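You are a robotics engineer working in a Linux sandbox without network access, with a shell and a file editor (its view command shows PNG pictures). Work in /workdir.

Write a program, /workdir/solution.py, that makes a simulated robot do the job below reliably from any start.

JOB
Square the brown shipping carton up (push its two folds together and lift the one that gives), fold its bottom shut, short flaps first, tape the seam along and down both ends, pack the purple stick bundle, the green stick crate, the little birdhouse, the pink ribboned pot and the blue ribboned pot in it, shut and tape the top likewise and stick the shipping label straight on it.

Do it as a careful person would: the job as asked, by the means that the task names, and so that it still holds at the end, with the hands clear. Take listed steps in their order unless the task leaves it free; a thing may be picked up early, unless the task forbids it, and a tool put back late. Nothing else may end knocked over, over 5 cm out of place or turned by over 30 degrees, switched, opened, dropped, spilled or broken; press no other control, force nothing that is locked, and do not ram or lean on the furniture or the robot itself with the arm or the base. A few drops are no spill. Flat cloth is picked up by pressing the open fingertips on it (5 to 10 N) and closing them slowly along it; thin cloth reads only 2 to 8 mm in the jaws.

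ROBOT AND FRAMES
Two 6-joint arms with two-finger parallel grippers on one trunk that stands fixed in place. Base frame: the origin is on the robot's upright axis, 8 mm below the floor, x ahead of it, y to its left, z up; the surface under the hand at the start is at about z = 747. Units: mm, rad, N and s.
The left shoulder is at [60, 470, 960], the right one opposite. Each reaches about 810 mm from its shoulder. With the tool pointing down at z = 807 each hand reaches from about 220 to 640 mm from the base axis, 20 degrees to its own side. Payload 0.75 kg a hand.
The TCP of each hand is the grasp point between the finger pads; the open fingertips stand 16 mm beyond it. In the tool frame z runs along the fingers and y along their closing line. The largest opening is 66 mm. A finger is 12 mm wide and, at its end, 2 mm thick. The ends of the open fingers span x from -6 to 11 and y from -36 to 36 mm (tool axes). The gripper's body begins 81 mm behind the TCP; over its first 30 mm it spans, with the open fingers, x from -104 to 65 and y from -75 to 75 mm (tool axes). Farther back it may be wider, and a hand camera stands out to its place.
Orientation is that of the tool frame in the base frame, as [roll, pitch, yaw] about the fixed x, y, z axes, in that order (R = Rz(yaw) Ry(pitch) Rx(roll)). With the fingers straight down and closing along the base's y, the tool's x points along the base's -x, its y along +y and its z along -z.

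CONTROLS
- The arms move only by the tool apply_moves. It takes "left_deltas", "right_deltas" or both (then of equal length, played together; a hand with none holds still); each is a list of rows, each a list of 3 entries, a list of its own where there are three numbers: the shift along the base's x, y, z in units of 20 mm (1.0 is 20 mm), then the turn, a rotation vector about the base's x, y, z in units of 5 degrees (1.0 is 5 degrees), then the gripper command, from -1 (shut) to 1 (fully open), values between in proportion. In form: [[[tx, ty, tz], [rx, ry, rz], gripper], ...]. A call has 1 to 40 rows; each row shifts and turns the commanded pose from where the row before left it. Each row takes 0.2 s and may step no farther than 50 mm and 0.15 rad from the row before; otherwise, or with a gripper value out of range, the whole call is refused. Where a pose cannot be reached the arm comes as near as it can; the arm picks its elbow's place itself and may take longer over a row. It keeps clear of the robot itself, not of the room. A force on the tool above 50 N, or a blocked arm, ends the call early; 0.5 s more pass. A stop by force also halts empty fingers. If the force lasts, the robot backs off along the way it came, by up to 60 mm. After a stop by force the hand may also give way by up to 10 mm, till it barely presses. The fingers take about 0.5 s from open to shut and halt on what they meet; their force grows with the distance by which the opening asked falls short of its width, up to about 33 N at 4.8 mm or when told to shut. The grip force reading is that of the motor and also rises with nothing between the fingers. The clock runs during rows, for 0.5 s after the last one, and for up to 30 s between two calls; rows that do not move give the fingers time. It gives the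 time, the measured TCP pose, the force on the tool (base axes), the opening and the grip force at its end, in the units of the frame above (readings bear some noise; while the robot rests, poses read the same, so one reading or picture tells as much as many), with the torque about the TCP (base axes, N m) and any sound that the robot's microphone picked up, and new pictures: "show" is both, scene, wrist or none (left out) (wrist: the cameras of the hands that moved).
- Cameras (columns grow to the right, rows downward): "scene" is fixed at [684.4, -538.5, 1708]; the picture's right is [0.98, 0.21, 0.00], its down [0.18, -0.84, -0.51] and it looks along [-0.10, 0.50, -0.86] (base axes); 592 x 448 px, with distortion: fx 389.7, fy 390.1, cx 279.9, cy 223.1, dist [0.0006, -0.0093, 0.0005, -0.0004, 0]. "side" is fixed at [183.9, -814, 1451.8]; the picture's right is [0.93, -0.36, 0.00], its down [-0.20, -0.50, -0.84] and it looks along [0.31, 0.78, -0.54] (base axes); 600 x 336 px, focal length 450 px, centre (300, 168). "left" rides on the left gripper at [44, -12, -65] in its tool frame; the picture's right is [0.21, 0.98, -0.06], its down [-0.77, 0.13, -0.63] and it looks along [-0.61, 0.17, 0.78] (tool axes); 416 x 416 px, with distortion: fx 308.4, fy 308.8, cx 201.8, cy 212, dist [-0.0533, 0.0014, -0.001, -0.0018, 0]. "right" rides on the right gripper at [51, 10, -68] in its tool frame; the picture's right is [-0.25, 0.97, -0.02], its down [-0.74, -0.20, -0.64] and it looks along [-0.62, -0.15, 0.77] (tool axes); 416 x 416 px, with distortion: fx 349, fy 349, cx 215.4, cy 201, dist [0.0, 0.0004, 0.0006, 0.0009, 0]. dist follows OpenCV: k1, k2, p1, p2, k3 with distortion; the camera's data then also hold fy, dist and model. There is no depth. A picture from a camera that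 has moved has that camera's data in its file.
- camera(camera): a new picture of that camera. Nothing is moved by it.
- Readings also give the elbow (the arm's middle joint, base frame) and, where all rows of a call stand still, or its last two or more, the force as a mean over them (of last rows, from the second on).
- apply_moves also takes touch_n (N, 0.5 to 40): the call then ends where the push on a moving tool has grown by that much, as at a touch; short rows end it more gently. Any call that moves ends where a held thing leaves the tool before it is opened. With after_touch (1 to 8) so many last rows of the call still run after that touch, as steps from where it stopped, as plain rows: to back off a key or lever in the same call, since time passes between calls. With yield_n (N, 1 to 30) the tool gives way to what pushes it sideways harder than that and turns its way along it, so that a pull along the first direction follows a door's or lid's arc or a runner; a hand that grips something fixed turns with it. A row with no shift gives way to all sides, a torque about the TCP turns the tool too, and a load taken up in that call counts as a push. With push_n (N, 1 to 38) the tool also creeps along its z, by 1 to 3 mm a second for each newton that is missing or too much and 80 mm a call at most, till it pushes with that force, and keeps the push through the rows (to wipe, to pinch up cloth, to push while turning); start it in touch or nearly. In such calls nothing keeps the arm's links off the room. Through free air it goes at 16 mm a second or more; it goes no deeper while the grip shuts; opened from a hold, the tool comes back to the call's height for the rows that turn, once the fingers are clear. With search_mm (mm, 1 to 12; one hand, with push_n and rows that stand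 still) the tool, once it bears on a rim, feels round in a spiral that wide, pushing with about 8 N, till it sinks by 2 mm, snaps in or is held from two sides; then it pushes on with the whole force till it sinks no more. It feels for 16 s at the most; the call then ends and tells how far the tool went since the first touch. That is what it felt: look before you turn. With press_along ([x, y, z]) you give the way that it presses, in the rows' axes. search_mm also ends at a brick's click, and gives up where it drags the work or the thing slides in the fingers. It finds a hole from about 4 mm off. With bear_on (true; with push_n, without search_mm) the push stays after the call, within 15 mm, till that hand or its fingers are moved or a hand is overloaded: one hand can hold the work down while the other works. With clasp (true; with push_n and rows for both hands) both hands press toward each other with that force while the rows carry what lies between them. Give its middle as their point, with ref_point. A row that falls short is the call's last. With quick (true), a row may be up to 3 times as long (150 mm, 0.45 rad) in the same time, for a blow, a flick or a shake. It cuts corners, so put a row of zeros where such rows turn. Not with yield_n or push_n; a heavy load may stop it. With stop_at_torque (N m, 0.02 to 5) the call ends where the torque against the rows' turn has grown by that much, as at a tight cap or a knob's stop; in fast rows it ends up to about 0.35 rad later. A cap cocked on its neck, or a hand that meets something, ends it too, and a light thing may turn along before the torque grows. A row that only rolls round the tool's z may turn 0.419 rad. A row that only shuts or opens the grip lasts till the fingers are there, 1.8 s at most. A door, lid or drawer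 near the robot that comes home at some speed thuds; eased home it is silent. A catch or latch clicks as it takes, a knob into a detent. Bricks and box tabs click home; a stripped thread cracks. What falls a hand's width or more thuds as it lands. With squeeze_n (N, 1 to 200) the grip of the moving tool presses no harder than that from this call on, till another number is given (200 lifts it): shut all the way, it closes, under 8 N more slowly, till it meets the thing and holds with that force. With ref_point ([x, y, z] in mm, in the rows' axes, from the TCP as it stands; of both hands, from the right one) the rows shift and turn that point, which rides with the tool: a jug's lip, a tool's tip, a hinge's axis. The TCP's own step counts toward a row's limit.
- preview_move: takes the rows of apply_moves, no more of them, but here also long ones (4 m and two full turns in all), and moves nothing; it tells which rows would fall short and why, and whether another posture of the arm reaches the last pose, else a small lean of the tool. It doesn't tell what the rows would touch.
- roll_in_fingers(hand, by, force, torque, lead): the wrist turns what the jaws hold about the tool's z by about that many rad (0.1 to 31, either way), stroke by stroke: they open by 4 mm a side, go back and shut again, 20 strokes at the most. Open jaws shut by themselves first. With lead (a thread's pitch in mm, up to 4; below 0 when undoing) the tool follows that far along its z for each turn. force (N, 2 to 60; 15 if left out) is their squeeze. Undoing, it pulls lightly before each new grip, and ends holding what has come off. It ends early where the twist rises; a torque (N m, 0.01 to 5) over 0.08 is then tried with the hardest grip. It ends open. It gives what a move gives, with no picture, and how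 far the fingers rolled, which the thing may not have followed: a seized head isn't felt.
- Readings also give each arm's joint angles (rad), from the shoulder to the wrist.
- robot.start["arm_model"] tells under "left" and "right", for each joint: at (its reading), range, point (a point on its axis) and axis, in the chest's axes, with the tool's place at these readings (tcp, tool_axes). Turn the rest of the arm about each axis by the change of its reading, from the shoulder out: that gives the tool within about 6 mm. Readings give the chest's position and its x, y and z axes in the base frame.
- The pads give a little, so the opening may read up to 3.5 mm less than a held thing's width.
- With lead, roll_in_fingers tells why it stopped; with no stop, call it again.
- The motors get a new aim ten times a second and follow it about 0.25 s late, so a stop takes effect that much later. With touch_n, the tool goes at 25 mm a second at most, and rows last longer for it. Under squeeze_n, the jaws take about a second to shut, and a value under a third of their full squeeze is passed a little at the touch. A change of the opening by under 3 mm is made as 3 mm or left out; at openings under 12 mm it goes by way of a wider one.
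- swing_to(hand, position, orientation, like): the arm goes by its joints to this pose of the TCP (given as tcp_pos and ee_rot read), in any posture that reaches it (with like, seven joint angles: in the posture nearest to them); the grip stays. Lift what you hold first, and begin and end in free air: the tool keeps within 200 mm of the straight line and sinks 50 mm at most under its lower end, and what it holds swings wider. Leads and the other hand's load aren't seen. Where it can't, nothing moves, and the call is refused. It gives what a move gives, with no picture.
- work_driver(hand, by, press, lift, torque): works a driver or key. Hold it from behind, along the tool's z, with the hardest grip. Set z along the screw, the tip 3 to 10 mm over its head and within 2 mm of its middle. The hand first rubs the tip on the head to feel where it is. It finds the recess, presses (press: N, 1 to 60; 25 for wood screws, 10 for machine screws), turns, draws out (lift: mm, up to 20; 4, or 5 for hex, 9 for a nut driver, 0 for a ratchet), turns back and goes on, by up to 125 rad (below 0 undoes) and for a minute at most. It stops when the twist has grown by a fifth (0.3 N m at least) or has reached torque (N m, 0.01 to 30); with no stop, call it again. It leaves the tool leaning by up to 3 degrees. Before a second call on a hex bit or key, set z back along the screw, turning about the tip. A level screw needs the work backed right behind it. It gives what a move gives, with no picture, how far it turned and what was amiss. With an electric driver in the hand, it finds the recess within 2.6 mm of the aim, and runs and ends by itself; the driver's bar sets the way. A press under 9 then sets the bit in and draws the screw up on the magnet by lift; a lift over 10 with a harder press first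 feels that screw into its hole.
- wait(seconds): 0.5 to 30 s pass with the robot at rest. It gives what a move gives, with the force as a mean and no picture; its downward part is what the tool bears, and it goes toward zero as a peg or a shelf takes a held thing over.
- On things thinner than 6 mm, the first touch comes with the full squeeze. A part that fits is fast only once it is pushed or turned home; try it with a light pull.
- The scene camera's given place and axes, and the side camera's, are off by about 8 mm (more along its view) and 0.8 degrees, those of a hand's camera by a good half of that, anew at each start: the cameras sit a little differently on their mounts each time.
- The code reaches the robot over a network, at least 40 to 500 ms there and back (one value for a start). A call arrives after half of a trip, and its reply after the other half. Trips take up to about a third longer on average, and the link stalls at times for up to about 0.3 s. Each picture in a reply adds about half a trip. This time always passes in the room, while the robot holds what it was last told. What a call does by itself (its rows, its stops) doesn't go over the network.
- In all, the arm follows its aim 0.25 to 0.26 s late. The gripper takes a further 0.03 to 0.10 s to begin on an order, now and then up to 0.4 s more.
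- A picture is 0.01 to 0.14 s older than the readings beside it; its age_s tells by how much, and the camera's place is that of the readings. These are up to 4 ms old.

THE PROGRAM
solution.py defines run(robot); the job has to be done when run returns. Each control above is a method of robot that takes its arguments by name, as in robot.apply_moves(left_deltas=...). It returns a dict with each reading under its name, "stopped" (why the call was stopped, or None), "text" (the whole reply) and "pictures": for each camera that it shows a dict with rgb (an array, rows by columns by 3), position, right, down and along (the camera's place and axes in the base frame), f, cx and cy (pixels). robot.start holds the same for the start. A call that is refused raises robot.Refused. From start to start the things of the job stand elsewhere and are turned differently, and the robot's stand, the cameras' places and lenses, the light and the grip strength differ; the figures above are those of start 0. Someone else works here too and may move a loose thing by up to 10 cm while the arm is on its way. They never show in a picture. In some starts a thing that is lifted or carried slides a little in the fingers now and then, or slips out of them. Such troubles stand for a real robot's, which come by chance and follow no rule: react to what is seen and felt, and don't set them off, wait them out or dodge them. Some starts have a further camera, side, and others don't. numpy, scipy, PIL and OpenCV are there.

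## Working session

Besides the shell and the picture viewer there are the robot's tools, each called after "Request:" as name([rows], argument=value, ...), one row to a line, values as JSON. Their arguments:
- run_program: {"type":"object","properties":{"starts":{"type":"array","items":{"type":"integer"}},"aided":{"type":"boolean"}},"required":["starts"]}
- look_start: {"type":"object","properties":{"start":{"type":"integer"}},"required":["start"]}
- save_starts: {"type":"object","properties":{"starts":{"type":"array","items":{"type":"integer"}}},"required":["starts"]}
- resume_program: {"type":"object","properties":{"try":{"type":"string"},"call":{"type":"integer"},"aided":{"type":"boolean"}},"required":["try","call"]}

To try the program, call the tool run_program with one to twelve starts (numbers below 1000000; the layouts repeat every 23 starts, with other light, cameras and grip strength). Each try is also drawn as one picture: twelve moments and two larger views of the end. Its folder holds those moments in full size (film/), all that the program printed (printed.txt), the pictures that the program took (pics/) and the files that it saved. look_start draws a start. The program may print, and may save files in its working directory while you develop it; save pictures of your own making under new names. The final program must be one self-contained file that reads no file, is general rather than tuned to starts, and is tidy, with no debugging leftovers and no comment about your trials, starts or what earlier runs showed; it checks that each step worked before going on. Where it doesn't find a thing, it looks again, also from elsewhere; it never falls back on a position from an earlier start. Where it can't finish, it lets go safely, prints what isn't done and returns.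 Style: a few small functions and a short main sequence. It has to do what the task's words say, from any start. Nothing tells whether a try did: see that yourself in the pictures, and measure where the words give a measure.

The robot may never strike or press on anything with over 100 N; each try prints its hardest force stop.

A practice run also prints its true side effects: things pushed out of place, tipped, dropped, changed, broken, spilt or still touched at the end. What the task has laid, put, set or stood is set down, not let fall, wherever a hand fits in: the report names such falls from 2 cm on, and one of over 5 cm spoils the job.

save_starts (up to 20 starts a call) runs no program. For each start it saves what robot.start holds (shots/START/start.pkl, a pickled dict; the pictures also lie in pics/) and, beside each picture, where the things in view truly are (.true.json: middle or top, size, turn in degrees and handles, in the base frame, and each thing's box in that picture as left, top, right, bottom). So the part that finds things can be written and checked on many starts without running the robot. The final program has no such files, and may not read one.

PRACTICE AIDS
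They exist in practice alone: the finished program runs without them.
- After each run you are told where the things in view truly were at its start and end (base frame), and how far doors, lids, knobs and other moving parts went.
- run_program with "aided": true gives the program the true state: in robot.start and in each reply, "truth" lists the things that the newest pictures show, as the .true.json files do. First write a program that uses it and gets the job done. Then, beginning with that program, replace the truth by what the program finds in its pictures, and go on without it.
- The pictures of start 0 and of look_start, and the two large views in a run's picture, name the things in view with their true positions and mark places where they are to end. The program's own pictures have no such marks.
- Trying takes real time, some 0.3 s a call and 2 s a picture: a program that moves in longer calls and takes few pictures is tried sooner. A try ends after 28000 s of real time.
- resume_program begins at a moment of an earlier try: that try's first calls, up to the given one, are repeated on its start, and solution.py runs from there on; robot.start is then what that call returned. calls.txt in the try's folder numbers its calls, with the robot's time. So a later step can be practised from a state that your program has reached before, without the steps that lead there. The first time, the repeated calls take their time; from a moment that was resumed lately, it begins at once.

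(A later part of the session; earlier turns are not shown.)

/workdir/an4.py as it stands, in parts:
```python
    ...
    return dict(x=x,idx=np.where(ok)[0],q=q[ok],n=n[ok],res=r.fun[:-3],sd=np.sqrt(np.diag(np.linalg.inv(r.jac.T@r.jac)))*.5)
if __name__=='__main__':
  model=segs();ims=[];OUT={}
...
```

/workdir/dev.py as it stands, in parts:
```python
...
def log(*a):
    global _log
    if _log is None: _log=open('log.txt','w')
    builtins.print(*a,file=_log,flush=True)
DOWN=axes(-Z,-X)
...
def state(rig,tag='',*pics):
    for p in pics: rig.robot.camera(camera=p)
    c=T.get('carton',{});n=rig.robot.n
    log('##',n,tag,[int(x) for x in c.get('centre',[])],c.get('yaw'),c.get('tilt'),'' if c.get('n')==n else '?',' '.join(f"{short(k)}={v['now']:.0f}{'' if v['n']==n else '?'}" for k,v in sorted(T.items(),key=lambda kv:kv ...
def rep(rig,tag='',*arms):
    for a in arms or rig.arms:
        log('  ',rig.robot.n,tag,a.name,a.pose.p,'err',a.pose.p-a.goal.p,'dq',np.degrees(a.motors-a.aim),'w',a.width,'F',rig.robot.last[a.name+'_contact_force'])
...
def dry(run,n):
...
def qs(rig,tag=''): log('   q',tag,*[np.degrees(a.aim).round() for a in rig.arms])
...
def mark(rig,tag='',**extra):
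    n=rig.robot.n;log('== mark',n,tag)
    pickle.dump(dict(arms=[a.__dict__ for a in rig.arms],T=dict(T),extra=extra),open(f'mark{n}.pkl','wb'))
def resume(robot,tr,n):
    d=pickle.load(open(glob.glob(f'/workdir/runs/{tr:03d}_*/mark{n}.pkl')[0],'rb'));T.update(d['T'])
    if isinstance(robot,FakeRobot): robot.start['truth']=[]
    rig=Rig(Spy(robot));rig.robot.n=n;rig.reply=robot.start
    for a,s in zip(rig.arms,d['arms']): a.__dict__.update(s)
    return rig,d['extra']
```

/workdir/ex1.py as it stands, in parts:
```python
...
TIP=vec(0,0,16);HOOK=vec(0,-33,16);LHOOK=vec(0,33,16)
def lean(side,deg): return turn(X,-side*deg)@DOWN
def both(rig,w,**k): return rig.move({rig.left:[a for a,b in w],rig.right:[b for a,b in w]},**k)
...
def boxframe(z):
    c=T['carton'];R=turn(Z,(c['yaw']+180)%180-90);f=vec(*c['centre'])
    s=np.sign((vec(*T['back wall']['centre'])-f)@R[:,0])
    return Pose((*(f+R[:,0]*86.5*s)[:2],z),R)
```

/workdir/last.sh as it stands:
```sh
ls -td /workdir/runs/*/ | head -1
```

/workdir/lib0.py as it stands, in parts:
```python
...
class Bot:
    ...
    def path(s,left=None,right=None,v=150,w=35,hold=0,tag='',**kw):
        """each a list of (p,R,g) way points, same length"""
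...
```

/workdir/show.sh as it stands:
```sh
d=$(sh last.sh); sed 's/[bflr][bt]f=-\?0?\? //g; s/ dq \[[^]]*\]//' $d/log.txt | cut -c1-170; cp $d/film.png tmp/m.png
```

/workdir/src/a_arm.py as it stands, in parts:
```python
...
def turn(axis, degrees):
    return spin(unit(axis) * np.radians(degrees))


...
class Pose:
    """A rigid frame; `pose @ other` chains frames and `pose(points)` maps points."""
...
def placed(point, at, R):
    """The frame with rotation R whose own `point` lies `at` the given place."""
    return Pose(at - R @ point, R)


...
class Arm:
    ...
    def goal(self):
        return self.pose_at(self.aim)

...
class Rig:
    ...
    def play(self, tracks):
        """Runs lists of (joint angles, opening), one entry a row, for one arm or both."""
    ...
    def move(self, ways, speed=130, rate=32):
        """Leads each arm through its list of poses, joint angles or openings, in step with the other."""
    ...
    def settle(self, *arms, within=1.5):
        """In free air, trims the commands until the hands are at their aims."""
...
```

Request:
run_program(starts=[19], aided=true)

```text
start 19: the program ran to its end; ended at 23 s after 14 calls; force stops 0; side effects: none; picture: runs/027_start19/film.png
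truly, at the start (base frame, mm): brown shipping carton middle [426.0, 81.0, 737.0], turned -95.0 degrees; purple stick bundle middle [285.0, 307.0, 747.0], turned -72.0 degrees; brown shipping carton inside top [381.0, 85.0, 824.0], turned -95.0 degrees; green stick crate middle [371.0, 316.0, 751.0], turned -141.0 degrees; little birdhouse middle [620.0, -34.0, 766.0], turned -118.0 degrees; pink ribboned pot middle [599.0, 199.0, 766.0], turned 133.0 degrees; blue ribboned pot middle [535.0, 296.0, 766.0], turned -168.0 degrees; shipping label middle [673.0, -326.0, 811.0], turned -99.0 degrees; brown shipping carton back wall middle [411.0, -88.0, 747.0], turned to 178.0 degrees (shut 90.0, open 0.0); brown shipping carton back bottom flap middle [318.0, -80.0, 747.0], turned to 0.0 degrees (shut 90.0, open 0.0); brown shipping carton back top flap middle [505.0, -96.0, 747.0], turned to 0.0 degrees (shut 90.0, open 0.0); red tape gun middle [426.0, -342.0, 764.0], turned 0.0 degrees; brown shipping carton front bottom flap middle [332.0, 89.0, 737.0], turned to 0.0 degrees (shut 90.0, open 0.0); brown shipping carton front top flap middle [519.0, 74.0, 737.0], turned to 0.0 degrees (shut 90.0, open 0.0); brown shipping carton left wall middle [428.0, 116.0, 744.0], turned to 2.0 degrees (shut 90.0, open 0.0); brown shipping carton left bottom flap middle [339.0, 124.0, 744.0], turned to 0.0 degrees (shut 90.0, open 0.0)
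truly, at the end (base frame, mm): purple stick bundle middle [285.0, 307.0, 747.0], turned -72.0 degrees; brown shipping carton inside top [381.0, 85.0, 824.0], turned -95.0 degrees; little birdhouse middle [620.0, -34.0, 766.0], turned -118.0 degrees; pink ribboned pot middle [599.0, 199.0, 766.0], turned 133.0 degrees; blue ribboned pot middle [535.0, 296.0, 766.0], turned -168.0 degrees; shipping label middle [673.0, -326.0, 811.0], turned -99.0 degrees; brown shipping carton back bottom flap middle [318.0, -80.0, 747.0], turned to 0.0 degrees (shut 90.0, open 0.0); brown shipping carton back wall middle [411.0, -88.0, 747.0], turned to 178.0 degrees (shut 90.0, open 0.0); brown shipping carton back top flap middle [505.0, -96.0, 747.0], turned to 0.0 degrees (shut 90.0, open 0.0); red tape gun middle [426.0, -342.0, 764.0], turned 0.0 degrees; brown shipping carton front bottom flap middle [332.0, 89.0, 737.0], turned to 0.0 degrees (shut 90.0, open 0.0); brown shipping carton left bottom flap middle [339.0, 124.0, 744.0], turned to 0.0 degrees (shut 90.0, open 0.0); brown shipping carton left wall middle [428.0, 116.0, 744.0], turned to 2.0 degrees (shut 90.0, open 0.0); brown shipping carton front top flap middle [519.0, 74.0, 737.0], turned to 0.0 degrees (shut 90.0, open 0.0); brown shipping carton left top flap middle [518.0, 109.0, 744.0], turned to 0.0 degrees (shut 90.0, open 0.0)
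truly, parts that move: brown shipping carton back wall turns from 90 (shut) to 0 (open) degrees: 178 at the start, 178 to 178 on the way, 178 at the end; brown shipping carton back bottom flap turns from 90 (shut) to 0 (open) degrees: 0 at the start, 0 to 0 on the way, 0 at the end; brown shipping carton back top flap turns from 90 (shut) to 0 (open) degrees: 0 at the start, 0 to 0 on the way, 0 at the end; brown shipping carton front bottom flap turns from 90 (shut) to 0 (open) degrees: 0 at the start, 0 to 0 on the way, 0 at the end; brown shipping carton front top flap turns from 90 (shut) to 0 (open) degrees: 0 at the start, 0 to 0 on the way, 0 at the end; brown shipping carton left wall turns from 90 (shut) to 0 (open) degrees: 2 at the start, 2 to 2 on the way, 2 at the end; brown shipping carton left bottom flap turns from 90 (shut) to 0 (open) degrees: 0 at the start, 0 to 0 on the way, 0 at the end; brown shipping carton left top flap turns from 90 (shut) to 0 (open) degrees: 0 at the start, 0 to 0 on the way, 0 at the end
```

```bash
cd /workdir && cat > an9.py <<'E'
from dev import *
import subprocess
d=subprocess.getoutput('sh last.sh');out=[]
for k,f in enumerate(sorted(glob.glob(d+'c*_left.pkl'))):
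    n=int(f.split('/c')[-1][:3]);p=pickle.load(open(f,'rb'))['pic'];C=Pose(**pickle.load(open(d+f'rel{n}.pkl','rb')))
    s=2.2;a,z=np.meshgrid(np.arange(-150,150,1/s),np.arange(-220,40,1/s))
    P=np.stack([a,0*a,z],-1) if k==0 else np.stack([0*a,a,z],-1)
    q=C.inv(P.reshape(-1,3));K=np.array([[p['f'],0,p['cx']],[0,p.get('fy',p['f']),p['cy']],[0,0,1]])
    uv=cv2.projectPoints(q,np.zeros(3),np.zeros(3),K,np.array(p.get('dist',[0]*5),float))[0].reshape(*a.shape,2).astype('f4')
    im=cv2.remap((255*(p['rgb'][...,::-1]/255)**.6).astype('u1'),uv,None,cv2.INTER_CUBIC)
    for t in range(-140,150,20): cv2.line(im,(int((t+150)*s),0),(int((t+150)*s),8),(0,255,255));cv2.putText(im,str(t),(int((t+150)*s)-12,20),0,.35,(0,255,255))
    for t in range(-200,40,20):
        cv2.putText(im,str(t),(0,int((t+220)*s)+4),0,.35,(0,255,255))
        for u in range(-140,150,20): cv2.circle(im,(int((u+150)*s),int((t+220)*s)),1,(0,0,255),-1)
    out.append(im)
cv2.imwrite('tmp/m.png',np.vstack([np.hstack(out[:2]),np.hstack(out[2:])]))
E
python3 an9.py
```

```text
(no output)
```

View /workdir/tmp/m.png

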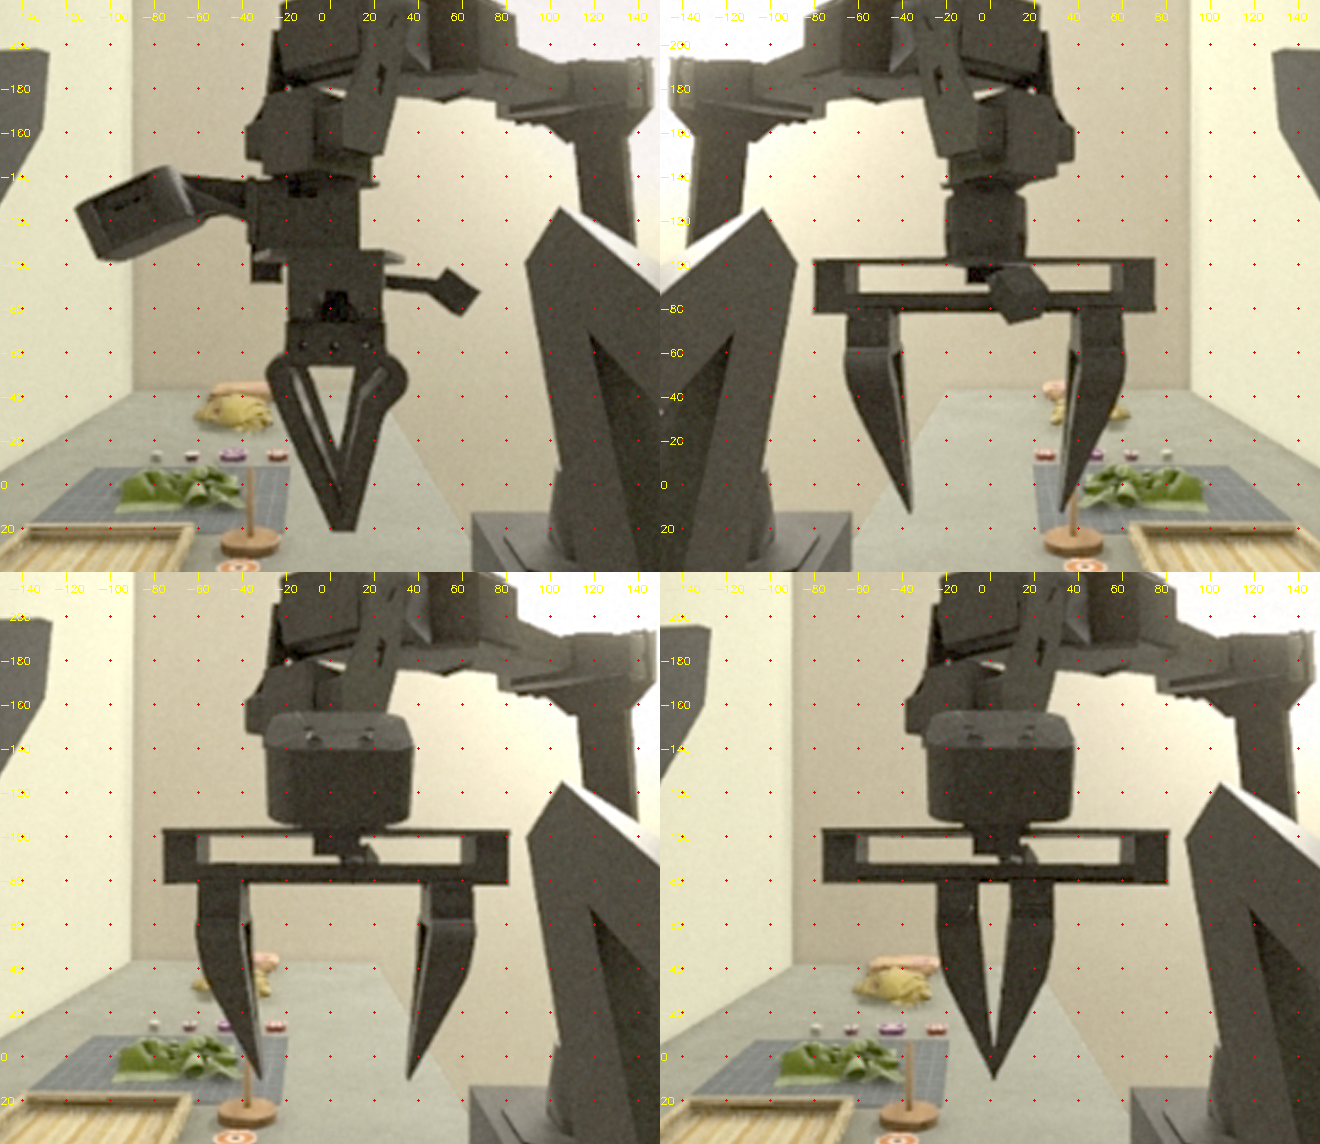

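```bash
cd /workdir && cat > solution.py <<'E'
import sys; sys.path.insert(0,'/workdir')
from ex1 import *
def run(robot):
    rig,e=resume(robot,25,104);L,R=rig.arms;B=boxframe(735+187.5);log(B.p,B.yaw,e['B'].p)
    across=turn(X,22)@turn(Z,-90)@DOWN   # tool y = +X
    def strad(tau,w,h=-8,s=38): return B@placed(vec(0,-w/2,16),vec(87-s,-66,h),turn(Y,-tau)@across)
    hold=B@placed(TIP,vec(0,60,-8),lean(1,22))
    s0=strad(20,66)
    rig.move({L:[0,hold+Z*80],R:[66,s0@Pose((0,0,-110))]});rig.settle(L,R);qs(rig)
    both(rig,[(hold,s0)],speed=60);state(rig,'down','side','scene');rep(rig);qs(rig)
    mark(rig,'down',B=B)
    for tau,w,s in((30,60,40),(40,54,44),(45,46,48),(45,38,48),(45,30,48),(45,24,48)):
        rig.play({R:[(q,w) for q,_ in R.leg(R.aim,w,strad(tau,w,-8,s),3)]});state(rig,f'{tau} {w}','side','scene');rep(rig,'',R)
    mark(rig,'caught',B=B)
    B=boxframe(B.p[2])
    def long(sgn,ang,R,v,r=68,pt=TIP,d=2):
        a=np.radians(ang);return B@placed(pt,vec(sgn*(87-r*np.sin(a)+d*np.cos(a)),v,r*np.cos(a)+d*np.sin(a)),R)
    la=lean(1,25)
    rig.go(L,hold+vec(-10,40,100));state(rig,'left off','side','scene')
    rig.go(L,long(1,30,la,60)+Z*45,long(1,30,la,60),long(1,50,la,60),speed=80);state(rig,'left on','side','scene')
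    rig.go(R,45,R.goal@Pose((0,0,-110)));state(rig,'right off','side','scene')
    rig.go(L,*[long(1,a,la,60) for a in(60,70,80,90,98)],speed=60);state(rig,'back shut','side','scene');rep(rig)
    mark(rig,'back shut',B=B)
if __name__=='__main__': dry(run,19)
E
python3 solution.py | grep ' q '
```

```text
   q  [-44.  22.  71. -13.  71. -50.] [ 39.  20.  73.  10.  59. 115.]
   q  [-44.  25.  82. -15.  58. -45.] [ 41.  33.  69.  11.  49. 115.]
```

Request:
resume_program(try="025_start19", call=104, aided=true)

```text
start 19: the program ran to its end; ended at 174 s after 38 calls; force stops 0; side effects: pc carton left bottom is still touched; picture: runs/028_start19/film.png
truly, at the start (base frame, mm): brown shipping carton middle [426.0, 81.0, 737.0], turned -95.0 degrees; purple stick bundle middle [285.0, 307.0, 747.0], turned -72.0 degrees; brown shipping carton inside top [381.0, 85.0, 824.0], turned -95.0 degrees; green stick crate middle [371.0, 316.0, 751.0], turned -141.0 degrees; little birdhouse middle [620.0, -34.0, 766.0], turned -118.0 degrees; pink ribboned pot middle [599.0, 199.0, 766.0], turned 133.0 degrees; blue ribboned pot middle [535.0, 296.0, 766.0], turned -168.0 degrees; shipping label middle [673.0, -326.0, 811.0], turned -99.0 degrees; brown shipping carton back wall middle [411.0, -88.0, 747.0], turned to 178.0 degrees (shut 90.0, open 0.0); brown shipping carton back bottom flap middle [318.0, -80.0, 747.0], turned to 0.0 degrees (shut 90.0, open 0.0); brown shipping carton back top flap middle [505.0, -96.0, 747.0], turned to 0.0 degrees (shut 90.0, open 0.0); red tape gun middle [426.0, -342.0, 764.0], turned 0.0 degrees; brown shipping carton front bottom flap middle [332.0, 89.0, 737.0], turned to 0.0 degrees (shut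 90.0, open 0.0); brown shipping carton front top flap middle [519.0, 74.0, 737.0], turned to 0.0 degrees (shut 90.0, open 0.0); brown shipping carton left wall middle [428.0, 116.0, 744.0], turned to 2.0 degrees (shut 90.0, open 0.0); brown shipping carton left bottom flap middle [339.0, 124.0, 744.0], turned to 0.0 degrees (shut 90.0, open 0.0)
truly, at the end (base frame, mm): brown shipping carton middle [255.0, 59.0, 872.0], turned -102.0 degrees; purple stick bundle middle [285.0, 307.0, 747.0], turned -72.0 degrees; brown shipping carton inside top [340.0, 41.0, 916.0], turned -102.0 degrees; green stick crate middle [371.0, 316.0, 751.0], turned -141.0 degrees; little birdhouse middle [620.0, -34.0, 766.0], turned -118.0 degrees; pink ribboned pot middle [599.0, 199.0, 766.0], turned 133.0 degrees; blue ribboned pot middle [543.0, 313.0, 766.0], turned -175.0 degrees; shipping label middle [673.0, -326.0, 811.0], turned -99.0 degrees; brown shipping carton left bottom flap middle [354.0, 115.0, 920.0], turned to 87.9 degrees (shut 90.0, open 0.0); brown shipping carton left wall middle [364.0, 157.0, 872.0], turned to 87.7 degrees (shut 90.0, open 0.0); brown shipping carton right bottom flap middle [322.0, -48.0, 944.0], turned to 53.6 degrees (shut 90.0, open 0.0); brown shipping carton back bottom flap middle [445.0, 12.0, 960.0], turned to -30.8 degrees (shut 90.0, open 0.0); brown shipping carton back wall middle [423.0, 17.0, 872.0], turned to 92.3 degrees (shut 90.0, open 0.0); brown shipping carton right wall middle [314.0, -81.0, 872.0], turned to 87.7 degrees (shut 90.0, open 0.0); brown shipping carton left top flap middle [364.0, 157.0, 782.0], turned to 0.0 degrees (shut 90.0, open 0.0); brown shipping carton front bottom flap middle [254.0, 59.0,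 966.0], turned to -1.5 degrees (shut 90.0, open 0.0)
truly, parts that move: brown shipping carton back wall turns from 90 (shut) to 0 (open) degrees: 178 at the start, 87.9 to 178 on the way, 92.3 at the end; brown shipping carton back bottom flap turns from 90 (shut) to 0 (open) degrees: 0 at the start, -58.2 to 0 on the way, -30.8 at the end; brown shipping carton back top flap turns from 90 (shut) to 0 (open) degrees: 0 at the start, -11.7 to 0 on the way, -1.2 at the end; brown shipping carton front bottom flap turns from 90 (shut) to 0 (open) degrees: 0 at the start, -1.5 to 0 on the way, -1.5 at the end; brown shipping carton front top flap turns from 90 (shut) to 0 (open) degrees: 0 at the start, 0 to 0.1 on the way, 0.1 at the end; brown shipping carton left wall turns from 90 (shut) to 0 (open) degrees: 2 at the start, 2 to 92.1 on the way, 87.7 at the end; brown shipping carton left bottom flap turns from 90 (shut) to 0 (open) degrees: 0 at the start, 0 to 93.1 on the way, 87.9 at the end; brown shipping carton right bottom flap turns from 90 (shut) to 0 (open) degrees: 55.3 at the start, 53.6 to 56.5 on the way, 53.6 at the end
```

```bash
cd /workdir && sh show.sh
```

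```text
[415.9  11.5 922.5] 7.0 [417.    6.5 919. ]
   q  [-44.  22.  71. -13.  71. -50.] [ 39.  20.  73.  10.  59. 115.]
## 112 down [305, 21, 872] -86.0 90  bbf=-50 fbf=-1 lbf=93 rbf=54 btf=-12 bw=88 lw=92 rw=92
   112  left [407.6  76.  931. ] err [-0.2 -1.1  1.6] w 0.0 F [1.4, -1.7, 9.0]
   112  right [512.8 -51.8 993.5] err [13.8 -1.1 53.8] w 66.0 F [-6.6, -11.2, 18.1]
   q  [-44.  25.  82. -15.  58. -45.] [ 41.  33.  69.  11.  49. 115.]
== mark 112 down
## 115 30 60 [290, 62, 872] -93.0 90  bbf=-58 fbf=-1 lbf=83 rbf=54 btf=-4 bw=92 lw=88 rw=88
   115  right [491.9 -49.6 961.8] err [ 2.2  2.3 19.4] w 60.1 F [13.6, 11.8, 5.8]
## 118 40 54 [290, 64, 872] -93.0 90  bbf=-48 fbf=-1 lbf=83 rbf=55 btf=-4 bw=92 lw=88 rw=88
   118  right [480.6 -51.  963.8] err [ 2.2  2.3 20.6] w 53.1 F [11.4, 10.8, 7.0]
## 121 45 46 [288, 65, 872] -94.0 90  bbf=-43 fbf=-1 lbf=82 rbf=56 btf=-3 bw=92 lw=88 rw=88
   121  right [471.1 -52.1 962.8] err [ 2.   2.4 21.5] w 44.6 F [9.9, 10.6, 5.9]
## 124 45 38 [289, 68, 872] -95.0 90  bbf=-43 fbf=-1 lbf=82 rbf=56 btf=-2 bw=92 lw=88 rw=88
   124  right [467.3 -52.6 959.5] err [ 1.   2.2 21.1] w 37.0 F [8.4, 9.7, 3.5]
## 127 45 30 [289, 70, 872] -95.0 90  bbf=-43 fbf=-1 lbf=82 rbf=55 btf=-2 bw=92 lw=88 rw=88
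   127  right [464.8 -52.9 958.5] err [ 1.3  2.2 22.9] w 28.7 F [9.3, 11.0, 5.3]
## 130 45 24 [289, 70, 872] -95.0 90  bbf=-43 fbf=-1 lbf=82 rbf=55 btf=-2 bw=92 lw=88 rw=88
   130  right [463.1 -53.1 956.4] err [ 1.8  2.3 22.9] w 23.8 F [8.2, 9.1, 4.8]
== mark 130 caught
## 133 left off [287, 73, 872] -95.0 90  bbf=-43 fbf=-1 lbf=56 rbf=55 btf=-2 bw=93 lw=87 rw=87
## 136 left on [287, 73, 872] -95.0 90  bbf=-43 fbf=-1 lbf=56 rbf=55 btf=-2 bw=93 lw=87 rw=87
## 139 right off [258, 52, 872] -99.0 90  bbf=-31 fbf=-1 lbf=56 rbf=54 btf=-2? bw=94 lw=86 rw=86
## 142 back shut [255, 59, 872] -102.0 90  bbf=-31 fbf=-2 lbf=88 rbf=54 btf=-1? bw=92 lw=88 rw=88
   142  left [400.9 124.9 936. ] err [ 0.6 -2.4  6.5] w 0.0 F [3.2, -3.0, 10.8]
   142  right [ 393.7 -106.4 1003.9] err [-1.1 -1.3 -1.7] w 44.6 F [9.6, 11.2, -3.1]
== mark 142 back shut
```

```bash
cd /workdir && sed -i 's/R:\[66,s0@Pose((0,0,-110))\]/R:[66,strad(10,66,100,30)]/; s/s0=strad(20,66)/s0=strad(17,66,-8,36)/' solution.py; python3 solution.py | grep ' q '
```

```text
Traceback (most recent call last):
  File "/workdir/solution.py", line 24, in <module>
    if __name__=='__main__': dry(run,19)
                             ~~~^^^^^^^^
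  File "/workdir/dev.py", line 60, in dry
    try: run(FakeRobot(n))
         ~~~^^^^^^^^^^^^^^
  File "/workdir/solution.py", line 9, in run
    rig.move({L:[0,hold+Z*80],R:[66,strad(10,66,100,30)]});rig.settle(L,R);qs(rig)
    ~~~~~~~~^^^^^^^^^^^^^^^^^^^^^^^^^^^^^^^^^^^^^^^^^^^^^^
  File "/workdir/src/a_arm.py", line 243, in move
    tracks[arm] += arm.leg(*tracks[arm][-1], to, max(1, int(np.ceil(seconds / ROW_SECONDS - 0.01))))
                   ~~~~~~~^^^^^^^^^^^^^^^^^^^^^^^^^^^^^^^^^^^^^^^^^^^^^^^^^^^^^^^^^^^^^^^^^^^^^^^^^^
  File "/workdir/src/a_arm.py", line 184, in leg
    raise Trouble(f"the {self.name} arm cannot reach {np.round(to.p)} {np.degrees(q)}")
dev.Trouble: the right arm cannot reach [ 511.  -49. 1043.] [ 38.6  52.3  12.   14.4  94.6 122.6]
```

Request:
resume_program(try="025_start19", call=104, aided=true)

```text
start 19: the program crashed; ended at 147 s after 0 calls; force stops 0; side effects: none; picture: runs/029_start19/film.png
truly, at the start (base frame, mm): brown shipping carton middle [426.0, 81.0, 737.0], turned -95.0 degrees; purple stick bundle middle [285.0, 307.0, 747.0], turned -72.0 degrees; brown shipping carton inside top [381.0, 85.0, 824.0], turned -95.0 degrees; green stick crate middle [371.0, 316.0, 751.0], turned -141.0 degrees; little birdhouse middle [620.0, -34.0, 766.0], turned -118.0 degrees; pink ribboned pot middle [599.0, 199.0, 766.0], turned 133.0 degrees; blue ribboned pot middle [535.0, 296.0, 766.0], turned -168.0 degrees; shipping label middle [673.0, -326.0, 811.0], turned -99.0 degrees; brown shipping carton back wall middle [411.0, -88.0, 747.0], turned to 178.0 degrees (shut 90.0, open 0.0); brown shipping carton back bottom flap middle [318.0, -80.0, 747.0], turned to 0.0 degrees (shut 90.0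, open 0.0); brown shipping carton back top flap middle [505.0, -96.0, 747.0], turned to 0.0 degrees (shut 90.0, open 0.0); red tape gun middle [426.0, -342.0, 764.0], turned 0.0 degrees; brown shipping carton front bottom flap middle [332.0, 89.0, 737.0], turned to 0.0 degrees (shut 90.0, open 0.0); brown shipping carton front top flap middle [519.0, 74.0, 737.0], turned to 0.0 degrees (shut 90.0, open 0.0); brown shipping carton left wall middle [428.0, 116.0, 744.0], turned to 2.0 degrees (shut 90.0, open 0.0); brown shipping carton left bottom flap middle [339.0, 124.0, 744.0], turned to 0.0 degrees (shut 90.0, open 0.0)
truly, at the end (base frame, mm): brown shipping carton middle [330.0, 1.0, 872.0], turned -83.0 degrees; purple stick bundle middle [285.0, 307.0, 747.0], turned -72.0 degrees; brown shipping carton inside top [417.0, 11.0, 916.0], turned -83.0 degrees; green stick crate middle [371.0, 316.0, 751.0], turned -141.0 degrees; pink ribboned pot middle [599.0, 199.0, 766.0], turned 133.0 degrees; blue ribboned pot middle [543.0, 313.0, 766.0], turned -175.0 degrees; shipping label middle [673.0, -326.0, 811.0], turned -99.0 degrees; brown shipping carton left bottom flap middle [405.0, 92.0, 942.0], turned to 56.5 degrees (shut 90.0, open 0.0); brown shipping carton right bottom flap middle [429.0, -79.0, 943.0], turned to 55.3 degrees (shut 90.0, open 0.0); brown shipping carton back bottom flap middle [504.0, 12.0, 966.0], turned to -0.7 degrees (shut 90.0, open 0.0); brown shipping carton front bottom flap middle [329.0, 1.0, 966.0], turned to -1.5 degrees (shut 90.0, open 0.0); brown shipping carton left wall middle [403.0, 128.0, 872.0], turned to 86.8 degrees (shut 90.0, open 0.0); brown shipping carton right wall middle [431.0, -115.0, 872.0], turned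 to 86.8 degrees (shut 90.0, open 0.0); brown shipping carton back wall middle [504.0, 12.0, 872.0], turned to 93.2 degrees (shut 90.0, open 0.0); brown shipping carton left top flap middle [403.0, 128.0, 782.0], turned to 0.0 degrees (shut 90.0, open 0.0); brown shipping carton right top flap middle [431.0, -115.0, 782.0], turned to -0.0 degrees (shut 90.0, open 0.0)
truly, parts that move: brown shipping carton back wall turns from 90 (shut) to 0 (open) degrees: 178 at the start, 93.2 to 178 on the way, 93.2 at the end; brown shipping carton back bottom flap turns from 90 (shut) to 0 (open) degrees: 0 at the start, -0.7 to 0 on the way, -0.7 at the end; brown shipping carton back top flap turns from 90 (shut) to 0 (open) degrees: 0 at the start, 0 to 0 on the way, 0 at the end; brown shipping carton front bottom flap turns from 90 (shut) to 0 (open) degrees: 0 at the start, -1.5 to 0 on the way, -1.5 at the end; brown shipping carton front top flap turns from 90 (shut) to 0 (open) degrees: 0 at the start, 0 to 0 on the way, 0 at the end; brown shipping carton left wall turns from 90 (shut) to 0 (open) degrees: 2 at the start, 2 to 86.8 on the way, 86.8 at the end; brown shipping carton left bottom flap turns from 90 (shut) to 0 (open) degrees: 0 at the start, 0 to 56.5 on the way, 56.5 at the end; brown shipping carton right bottom flap turns from 90 (shut) to 0 (open) degrees: 55.3 at the start, 55.3 to 55.3 on the way, 55.3 at the end
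Traceback (most recent call last):
  File "solution.py", line 9, in run
    rig.move({L:[0,hold+Z*80],R:[66,strad(10,66,100,30)]});rig.settle(L,R);qs(rig)
    ~~~~~~~~^^^^^^^^^^^^^^^^^^^^^^^^^^^^^^^^^^^^^^^^^^^^^^
  File "/workdir/src/a_arm.py", line 243, in move
    tracks[arm] += arm.leg(*tracks[arm][-1], to, max(1, int(np.ceil(seconds / ROW_SECONDS - 0.01))))
                   ~~~~~~~^^^^^^^^^^^^^^^^^^^^^^^^^^^^^^^^^^^^^^^^^^^^^^^^^^^^^^^^^^^^^^^^^^^^^^^^^^
  File "/workdir/src/a_arm.py", line 184, in leg
    raise Trouble(f"the {self.name} arm cannot reach {np.round(to.p)} {np.degrees(q)}")
dev.Trouble: the right arm cannot reach [ 511.  -49. 1043.] [ 38.6  52.3  12.   14.4  94.6 122.6]
```

```bash
cd /workdir && sh show.sh
```

```text
[415.9  11.5 922.5] 7.0 [417.    6.5 919. ]
```

```bash
cd /workdir && sed -i 's/strad(10,66,100,30)/strad(15,66,95,32)+vec(0,-45,0)/' solution.py; python3 solution.py | grep ' q '
```

```text
   q  [-44.  22.  71. -13.  71. -50.] [ 36.  30.  54.  14.  72. 114.]
   q  [-44.  25.  82. -15.  58. -45.] [ 40.  36.  64.  12.  54. 115.]
```

Request:
resume_program(try="025_start19", call=104, aided=true)

```text
start 19: the program ran to its end; ended at 174 s after 38 calls; force stops 0; side effects: pc carton back bottom is still touched; picture: runs/030_start19/film.png
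truly, at the start (base frame, mm): brown shipping carton middle [426.0, 81.0, 737.0], turned -95.0 degrees; purple stick bundle middle [285.0, 307.0, 747.0], turned -72.0 degrees; brown shipping carton inside top [381.0, 85.0, 824.0], turned -95.0 degrees; green stick crate middle [371.0, 316.0, 751.0], turned -141.0 degrees; little birdhouse middle [620.0, -34.0, 766.0], turned -118.0 degrees; pink ribboned pot middle [599.0, 199.0, 766.0], turned 133.0 degrees; blue ribboned pot middle [535.0, 296.0, 766.0], turned -168.0 degrees; shipping label middle [673.0, -326.0, 811.0], turned -99.0 degrees; brown shipping carton back wall middle [411.0, -88.0, 747.0], turned to 178.0 degrees (shut 90.0, open 0.0); brown shipping carton back bottom flap middle [318.0, -80.0, 747.0], turned to 0.0 degrees (shut 90.0, open 0.0); brown shipping carton back top flap middle [505.0, -96.0, 747.0], turned to 0.0 degrees (shut 90.0, open 0.0); red tape gun middle [426.0, -342.0, 764.0], turned 0.0 degrees; brown shipping carton front bottom flap middle [332.0, 89.0, 737.0], turned to 0.0 degrees (shut 90.0, open 0.0); brown shipping carton front top flap middle [519.0, 74.0, 737.0], turned to 0.0 degrees (shut 90.0, open 0.0); brown shipping carton left wall middle [428.0, 116.0, 744.0], turned to 2.0 degrees (shut 90.0, open 0.0); brown shipping carton left bottom flap middle [339.0, 124.0, 744.0], turned to 0.0 degrees (shut 90.0, open 0.0)
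truly, at the end (base frame, mm): brown shipping carton middle [326.0, 10.0, 872.0], turned -92.0 degrees; purple stick bundle middle [285.0, 307.0, 747.0], turned -72.0 degrees; brown shipping carton inside top [413.0, 6.0, 916.0], turned -92.0 degrees; green stick crate middle [371.0, 316.0, 751.0], turned -141.0 degrees; little birdhouse middle [620.0, -34.0, 766.0], turned -118.0 degrees; pink ribboned pot middle [599.0, 199.0, 766.0], turned 133.0 degrees; blue ribboned pot middle [543.0, 313.0, 766.0], turned -175.0 degrees; shipping label middle [673.0, -326.0, 811.0], turned -99.0 degrees; brown shipping carton left bottom flap middle [418.0, 88.0, 919.0], turned to 89.6 degrees (shut 90.0, open 0.0); brown shipping carton back bottom flap middle [457.0, 11.0, 927.0], turned to 84.4 degrees (shut 90.0, open 0.0); brown shipping carton left wall middle [418.0, 131.0, 872.0], turned to 92.1 degrees (shut 90.0, open 0.0); brown shipping carton right bottom flap middle [408.0, -69.0, 919.0], turned to 89.2 degrees (shut 90.0, open 0.0); brown shipping carton front bottom flap middle [325.0, 10.0, 966.0], turned to -1.4 degrees (shut 90.0, open 0.0); brown shipping carton back wall middle [500.0, 9.0, 872.0], turned to 87.9 degrees (shut 90.0, open 0.0); brown shipping carton right wall middle [408.0, -112.0, 872.0], turned to 92.1 degrees (shut 90.0, open 0.0); brown shipping carton left top flap middle [418.0, 131.0, 782.0], turned to 0.0 degrees (shut 90.0, open 0.0)
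truly, parts that move: brown shipping carton back wall turns from 90 (shut) to 0 (open) degrees: 178 at the start, 87.9 to 178 on the way, 87.9 at the end; brown shipping carton back bottom flap turns from 90 (shut) to 0 (open) degrees: 0 at the start, -0.7 to 84.4 on the way, 84.4 at the end; brown shipping carton back top flap turns from 90 (shut) to 0 (open) degrees: 0 at the start, -0.3 to 0.9 on the way, -0.2 at the end; brown shipping carton front bottom flap turns from 90 (shut) to 0 (open) degrees: 0 at the start, -1.5 to 0 on the way, -1.4 at the end; brown shipping carton front top flap turns from 90 (shut) to 0 (open) degrees: 0 at the start, 0 to 0.2 on the way, 0.2 at the end; brown shipping carton left wall turns from 90 (shut) to 0 (open) degrees: 2 at the start, 2 to 92.1 on the way, 92.1 at the end; brown shipping carton left bottom flap turns from 90 (shut) to 0 (open) degrees: 0 at the start, 0 to 94.5 on the way, 89.6 at the end; brown shipping carton right bottom flap turns from 90 (shut) to 0 (open) degrees: 55.3 at the start, 55.3 to 93.1 on the way, 89.2 at the end
```

```bash
cd /workdir && sh show.sh
```

```text
[415.9  11.5 922.5] 7.0 [417.    6.5 919. ]
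   q  [-44.  22.  71. -13.  71. -50.] [ 36.  30.  54.  14.  72. 114.]
## 112 down [329, 10, 872] -83.0 90  bbf=-1 fbf=-2 lbf=93 rbf=93 btf=1 bw=92 lw=88 rw=88
   112  left [407.6  75.6 931.3] err [-0.2 -1.4  1.9] w 0.0 F [4.5, -2.1, 7.4]
   112  right [503.5 -50.2 942.2] err [1.2 0.2 3.9] w 66.0 F [2.3, 0.4, 8.6]
   q  [-44.  25.  82. -15.  58. -45.] [ 40.  36.  64.  12.  54. 115.]
== mark 112 down
## 115 30 60 [327, 10, 872] -84.0 90  bbf=8 fbf=-2 lbf=94 rbf=93 btf=1? bw=92 lw=88 rw=88
   115  right [491.9 -52.9 946.4] err [ 2.2 -0.9  4. ] w 60.7 F [15.0, 12.3, 0.7]
## 118 40 54 [318, 13, 872] -89.0 90  bbf=12 fbf=-1 lbf=94 rbf=90 btf=1? bw=90 lw=90 rw=90
   118  right [481.6 -54.3 950.8] err [ 3.2 -0.9  7.6] w 54.5 F [12.7, 10.0, 1.9]
## 121 45 46 [311, 20, 872] -95.0 90  bbf=14 fbf=-1 lbf=94 rbf=85 btf=1? bw=88 lw=92 rw=92
   121  right [472.8 -55.6 953.6] err [ 3.8 -1.2 12.4] w 45.5 F [11.9, 9.1, 3.0]
## 124 45 38 [309, 22, 872] -96.0 90  bbf=16 fbf=-1 lbf=94 rbf=81 btf=1? bw=88 lw=92 rw=92
   124  right [470.4 -56.7 955.3] err [ 4.2 -1.9 16.9] w 38.9 F [11.1, 9.3, 3.8]
## 127 45 30 [308, 23, 872] -97.0 90  bbf=19 fbf=-1 lbf=94 rbf=77 btf=1? bw=88 lw=92 rw=92
   127  right [468.3 -56.  956.9] err [ 4.8 -0.9 21.3] w 30.7 F [9.8, 9.2, 4.2]
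!! STOP call 128 stopped in row 3 (right hand): the held thing left the tool; the commanded pose is now the measured one
## 130 45 24 [307, 25, 872] -98.0 90  bbf=25 fbf=-1 lbf=94 rbf=79 btf=1? bw=88 lw=92 rw=92
   130  right [462.8 -55.2 952.1] err [0. 0. 0.] w 23.4 F [1.9, 1.5, 2.9]
== mark 130 caught
## 133 left off [306, 26, 872] -98.0 90  bbf=24 fbf=-1 lbf=88 rbf=79 bw=88 lw=92 rw=92
## 136 left on [297, 7, 872] -91.0 90  bbf=24 fbf=-1 lbf=88 rbf=80 bw=88 lw=92 rw=92
## 139 right off [292, 10, 872] -92.0 90  bbf=24 fbf=-1 lbf=88 rbf=79 bw=88 lw=92 rw=92
## 142 back shut [326, 10, 872] -92.0 90  bbf=84 fbf=-1 lbf=90 rbf=89 bw=88 lw=92 rw=92
   142  left [420.9  71.4 947.5] err [-0.3 -5.  18. ] w 0.0 F [3.9, -3.4, 10.1]
   142  right [ 393.1 -106.7 1021.7] err [-1.2 -0.1  0.5] w 44.9 F [9.0, 11.1, -3.6]
== mark 142 back shut
```

```bash
cd /workdir && cat > solution.py <<'E'
import sys; sys.path.insert(0,'/workdir')
from ex1 import *
def run(robot):
    rig,e=resume(robot,25,104);L,R=rig.arms;B=boxframe(735+187.5)
    def long(side,ang,r=68,d=2,w=66):
        sgn=-side;a=np.radians(ang)
        return B@placed(vec(0,w/2,16),vec(sgn*(87-r*np.sin(a)+d*np.cos(a)),side*3,r*np.cos(a)+d*np.sin(a)),turn(X,-side*35)@turn(Z,side*90)@DOWN)
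    pair=lambda a:(long(1,a),long(-1,a))
    both(rig,[(66,66),(long(1,-20)+vec(0,40,50),long(-1,-20)+vec(0,-40,50)),pair(-20)]);qs(rig)
    for a in(0,10,20,30,40,50,60,70,80,90,100):
        both(rig,[pair(a)],speed=40);state(rig,a,'side','scene');rep(rig)
    mark(rig,B=B)
if __name__=='__main__': dry(run,19)
E
python3 solution.py | grep ' q '
```

```text
   q  [-44.  22.  71. -13.  71. -50.] [ 36.  30.  54.  14.  72. 114.]
   q  [-44.  25.  82. -15.  58. -45.] [ 40.  36.  64.  12.  54. 115.]Traceback (most recent call last):
  File "/workdir/solution.py", line 13, in <module>
    if __name__=='__main__': dry(run,19)
                             ~~~^^^^^^^^
  File "/workdir/dev.py", line 60, in dry
    try: run(FakeRobot(n))
         ~~~^^^^^^^^^^^^^^
  File "/workdir/solution.py", line 9, in run
    both(rig,[(66,66),(long(1,-20)+vec(0,40,50),long(-1,-20)+vec(0,-40,50)),pair(-20)]);qs(rig)
    ~~~~^^^^^^^^^^^^^^^^^^^^^^^^^^^^^^^^^^^^^^^^^^^^^^^^^^^^^^^^^^^^^^^^^^^^^^^^^^^^^^^
  File "/workdir/ex1.py", line 4, in both
    def both(rig,w,**k): return rig.move({rig.left:[a for a,b in w],rig.right:[b for a,b in w]},**k)
                                ~~~~~~~~^^^^^^^^^^^^^^^^^^^^^^^^^^^^^^^^^^^^^^^^^^^^^^^^^^^^^^^^^^^^
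  File "/workdir/src/a_arm.py", line 243, in move
    tracks[arm] += arm.leg(*tracks[arm][-1], to, max(1, int(np.ceil(seconds / ROW_SECONDS - 0.01))))
                   ~~~~~~~^^^^^^^^^^^^^^^^^^^^^^^^^^^^^^^^^^^^^^^^^^^^^^^^^^^^^^^^^^^^^^^^^^^^^^^^^^
  File "/workdir/src/a_arm.py", line 184, in leg
    raise Trouble(f"the {self.name} arm cannot reach {np.round(to.p)} {np.degrees(q)}")
dev.Trouble: the right arm cannot reach [ 496.  -31. 1049.] [ 37.7  51.9  12.   27.5 100.2  99.7]
```

```bash
cd /workdir && sed -i 's/turn(X,-side\*35)/turn(X,-side*42)/; s/(long(1,-20)+vec(0,40,50),long(-1,-20)+vec(0,-40,50))/(long(1,-20)+vec(0,70,40),long(-1,-20)+vec(0,-70,40))/' solution.py; python3 solution.py | grep ' q '
```

```text
   q  [ -52.   14.   93.  -31.   42. -131.] [ 37.  51.  31.  37.  76. 118.]
```

Request:
resume_program(try="025_start19", call=104, aided=true)

```text
start 19: the program ran to its end; ended at 171 s after 34 calls; force stops 2, the hardest at 50 N; side effects: pc carton back bottom is still touched; pc carton front bottom is still touched; picture: runs/031_start19/film.png
truly, at the start (base frame, mm): brown shipping carton middle [426.0, 81.0, 737.0], turned -95.0 degrees; purple stick bundle middle [285.0, 307.0, 747.0], turned -72.0 degrees; brown shipping carton inside top [381.0, 85.0, 824.0], turned -95.0 degrees; green stick crate middle [371.0, 316.0, 751.0], turned -141.0 degrees; little birdhouse middle [620.0, -34.0, 766.0], turned -118.0 degrees; pink ribboned pot middle [599.0, 199.0, 766.0], turned 133.0 degrees; blue ribboned pot middle [535.0, 296.0, 766.0], turned -168.0 degrees; shipping label middle [673.0, -326.0, 811.0], turned -99.0 degrees; brown shipping carton back wall middle [411.0, -88.0, 747.0], turned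 to 178.0 degrees (shut 90.0, open 0.0); brown shipping carton back bottom flap middle [318.0, -80.0, 747.0], turned to 0.0 degrees (shut 90.0, open 0.0); brown shipping carton back top flap middle [505.0, -96.0, 747.0], turned to 0.0 degrees (shut 90.0, open 0.0); red tape gun middle [426.0, -342.0, 764.0], turned 0.0 degrees; brown shipping carton front bottom flap middle [332.0, 89.0, 737.0], turned to 0.0 degrees (shut 90.0, open 0.0); brown shipping carton front top flap middle [519.0, 74.0, 737.0], turned to 0.0 degrees (shut 90.0, open 0.0); brown shipping carton left wall middle [428.0, 116.0, 744.0], turned to 2.0 degrees (shut 90.0, open 0.0); brown shipping carton left bottom flap middle [339.0, 124.0, 744.0], turned to 0.0 degrees (shut 90.0, open 0.0)
truly, at the end (base frame, mm): brown shipping carton middle [322.0, -38.0, 872.0], turned -87.0 degrees; purple stick bundle middle [285.0, 307.0, 747.0], turned -72.0 degrees; brown shipping carton inside top [409.0, -33.0, 916.0], turned -87.0 degrees; green stick crate middle [371.0, 316.0, 751.0], turned -141.0 degrees; little birdhouse middle [620.0, -34.0, 766.0], turned -118.0 degrees; pink ribboned pot middle [599.0, 199.0, 766.0], turned 133.0 degrees; blue ribboned pot middle [543.0, 313.0, 766.0], turned -175.0 degrees; shipping label middle [673.0, -326.0, 811.0], turned -99.0 degrees; brown shipping carton back bottom flap middle [492.0, -28.0, 966.0], turned to 4.0 degrees (shut 90.0, open 0.0); brown shipping carton front bottom flap middle [325.0, -38.0, 966.0], turned to 4.1 degrees (shut 90.0, open 0.0); brown shipping carton left bottom flap middle [404.0, 52.0, 942.0], turned to 56.5 degrees (shut 90.0, open 0.0); brown shipping carton right bottom flap middle [414.0, -119.0, 943.0], turned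 to 55.5 degrees (shut 90.0, open 0.0); brown shipping carton back wall middle [495.0, -28.0, 872.0], turned to 90.1 degrees (shut 90.0, open 0.0); brown shipping carton left wall middle [402.0, 88.0, 872.0], turned to 89.9 degrees (shut 90.0, open 0.0); brown shipping carton right wall middle [416.0, -155.0, 872.0], turned to 89.9 degrees (shut 90.0, open 0.0); brown shipping carton back top flap middle [494.0, -28.0, 778.0], turned to 1.4 degrees (shut 90.0, open 0.0)
truly, parts that move: brown shipping carton back wall turns from 90 (shut) to 0 (open) degrees: 178 at the start, 90.1 to 178 on the way, 90.1 at the end; brown shipping carton back bottom flap turns from 90 (shut) to 0 (open) degrees: 0 at the start, -0.7 to 4.2 on the way, 4 at the end; brown shipping carton back top flap turns from 90 (shut) to 0 (open) degrees: 0 at the start, 0 to 1.5 on the way, 1.4 at the end; brown shipping carton front bottom flap turns from 90 (shut) to 0 (open) degrees: 0 at the start, -1.5 to 4.2 on the way, 4.1 at the end; brown shipping carton front top flap turns from 90 (shut) to 0 (open) degrees: 0 at the start, 0 to 0.6 on the way, 0.6 at the end; brown shipping carton left wall turns from 90 (shut) to 0 (open) degrees: 2 at the start, 2 to 89.9 on the way, 89.9 at the end; brown shipping carton left bottom flap turns from 90 (shut) to 0 (open) degrees: 0 at the start, 0 to 56.5 on the way, 56.5 at the end; brown shipping carton right bottom flap turns from 90 (shut) to 0 (open) degrees: 55.3 at the start, 55.3 to 55.5 on the way, 55.5 at the end
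```

```bash
cd /workdir && sh show.sh
```

```text
   q  [ -52.   14.   93.  -31.   42. -131.] [ 37.  51.  31.  37.  76. 118.]
## 108 0 [328, 0, 872] -83.0 90  lbf=56 rbf=55 btf=1 bw=93 lw=87 rw=87
   108  left [ 358.4   19.3 1000.2] err [-0.2  1.  -2.2] w 66.0 F [-12.2, 10.9, -4.1]
   108  right [ 472.7    5.2 1001.5] err [-0.4  0.4 -0.9] w 66.0 F [24.8, 18.8, 3.6]
## 111 10 [326, -2, 872] -87.0 90  bbf=4 fbf=4 lbf=56 rbf=55 btf=1 bw=90 lw=90 rw=90
   111  left [ 362.9   17.  1001.1] err [-7.4 -2.8 -0.6] w 66.0 F [-16.1, 10.0, -4.2]
   111  right [ 466.    -0.4 1001.5] err [ 4.6 -3.7 -0.2] w 66.0 F [25.3, 16.7, 2.1]
## 114 20 [325, -7, 872] -88.0 90  bbf=4 fbf=4 lbf=56 rbf=55 btf=1 bw=90 lw=90 rw=90
   114  left [ 362.4   11.5 1000.6] err [-19.4  -9.7   1.6] w 66.0 F [-22.8, 9.2, -2.9]
   114  right [ 463.9   -7.  1001.4] err [14.  -8.9  2.4] w 66.0 F [30.4, 17.5, 3.6]
## 117 30 [324, -12, 872] -89.0 90  bbf=4 fbf=4 lbf=56 rbf=55 btf=1 bw=90 lw=90 rw=90
   117  left [362.5   5.6 999.1] err [-30.1 -16.9   4.8] w 66.0 F [-29.9, 10.5, 1.7]
   117  right [ 463.2  -13.6 1000.3] err [ 24.1 -14.1   6. ] w 66.0 F [35.8, 16.1, 4.6]
## 120 40 [323, -17, 872] -89.0 90  bbf=4 fbf=4 lbf=56 rbf=55 btf=1 bw=90 lw=90 rw=90
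   120  left [ 361.4   -0.2 1000.1] err [-41.  -23.9  12.4] w 66.0 F [-35.0, 10.1, 4.8]
   120  right [ 462.1  -18.7 1000.2] err [ 32.8 -18.1  12.4] w 66.0 F [41.1, 16.6, 6.3]
## 123 50 [320, -24, 872] -88.0 90  bbf=4 fbf=4 lbf=56 rbf=55 ftf=1? bw=90 lw=90 rw=90
   123  left [358.9  -7.6 998.9] err [-52.1 -32.4  19.2] w 66.0 F [-41.2, 8.7, 9.8]
   123  right [459.  -23.6 998.7] err [ 38.3 -22.   19.1] w 66.0 F [43.0, 14.6, 9.5]
## 126 60 [319, -29, 872] -88.0 90  bbf=4 fbf=4 lbf=56 rbf=55 ftf=1? bw=90 lw=90 rw=90
   126  left [357.3 -13.4 998.6] err [-60.7 -39.1  28.5] w 66.0 F [-43.3, 9.4, 16.8]
   126  right [456.9 -26.8 997.4] err [ 43.2 -24.2  27.3] w 66.0 F [43.6, 13.6, 12.5]
## 129 70 [318, -33, 872] -87.0 90  bbf=4 fbf=4 lbf=56 rbf=56 ftf=1? bw=90 lw=90 rw=90
   129  left [356.7 -17.3 998.1] err [-66.7 -43.6  38.6] w 66.0 F [-42.5, 5.4, 23.2]
   129  right [456.5 -28.9 997.8] err [ 48.2 -25.7  38.3] w 66.0 F [44.4, 9.9, 16.8]
!! STOP call 130 stopped in row 2 (left hand): the arm was blocked (hand on something outside); the commanded pose is now the measured one
## 132 80 [319, -37, 872] -86.0 90  bbf=4 fbf=4 lbf=56 rbf=56 btf=1 ftf=1? bw=90 lw=90 rw=90
   132  left [357.8 -20.5 998.9] err [0. 0. 0.] w 66.0 F [-2.3, 1.7, -0.6]
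   132  right [457.8 -30.2 997.8] err [0. 0. 0.] w 66.0 F [-6.6, -6.5, -4.4]
!! STOP call 133 stopped in row 14 (left hand): the force on the tool passed its limit at 50 N (the readings are from after the stop); the commanded pose is now the measu
## 135 90 [321, -38, 872] -87.0 90  bbf=4 fbf=4 lbf=56 rbf=56 btf=2 ftf=1? bw=90 lw=90 rw=90
   135  left [358.7 -20.6 997.1] err [0. 0. 0.] w 66.0 F [0.2, -1.4, 1.4]
   135  right [459.7 -30.9 994.7] err [0. 0. 0.] w 66.0 F [-1.1, 0.1, -1.2]
!! STOP call 136 stopped in row 14 (left hand): the force on the tool passed its limit at 50 N (the readings are from after the stop); the commanded pose is now the measu
## 138 100 [322, -38, 872] -87.0 90  bbf=4 fbf=4 lbf=56 rbf=56 btf=1 ftf=1? bw=90 lw=90 rw=90
   138  left [359.5 -21.4 995.5] err [0. 0. 0.] w 66.0 F [0.7, -2.6, 1.1]
   138  right [461.2 -31.4 993.3] err [0. 0. 0.] w 66.0 F [0.0, -0.2, -0.3]
== mark 138 
```

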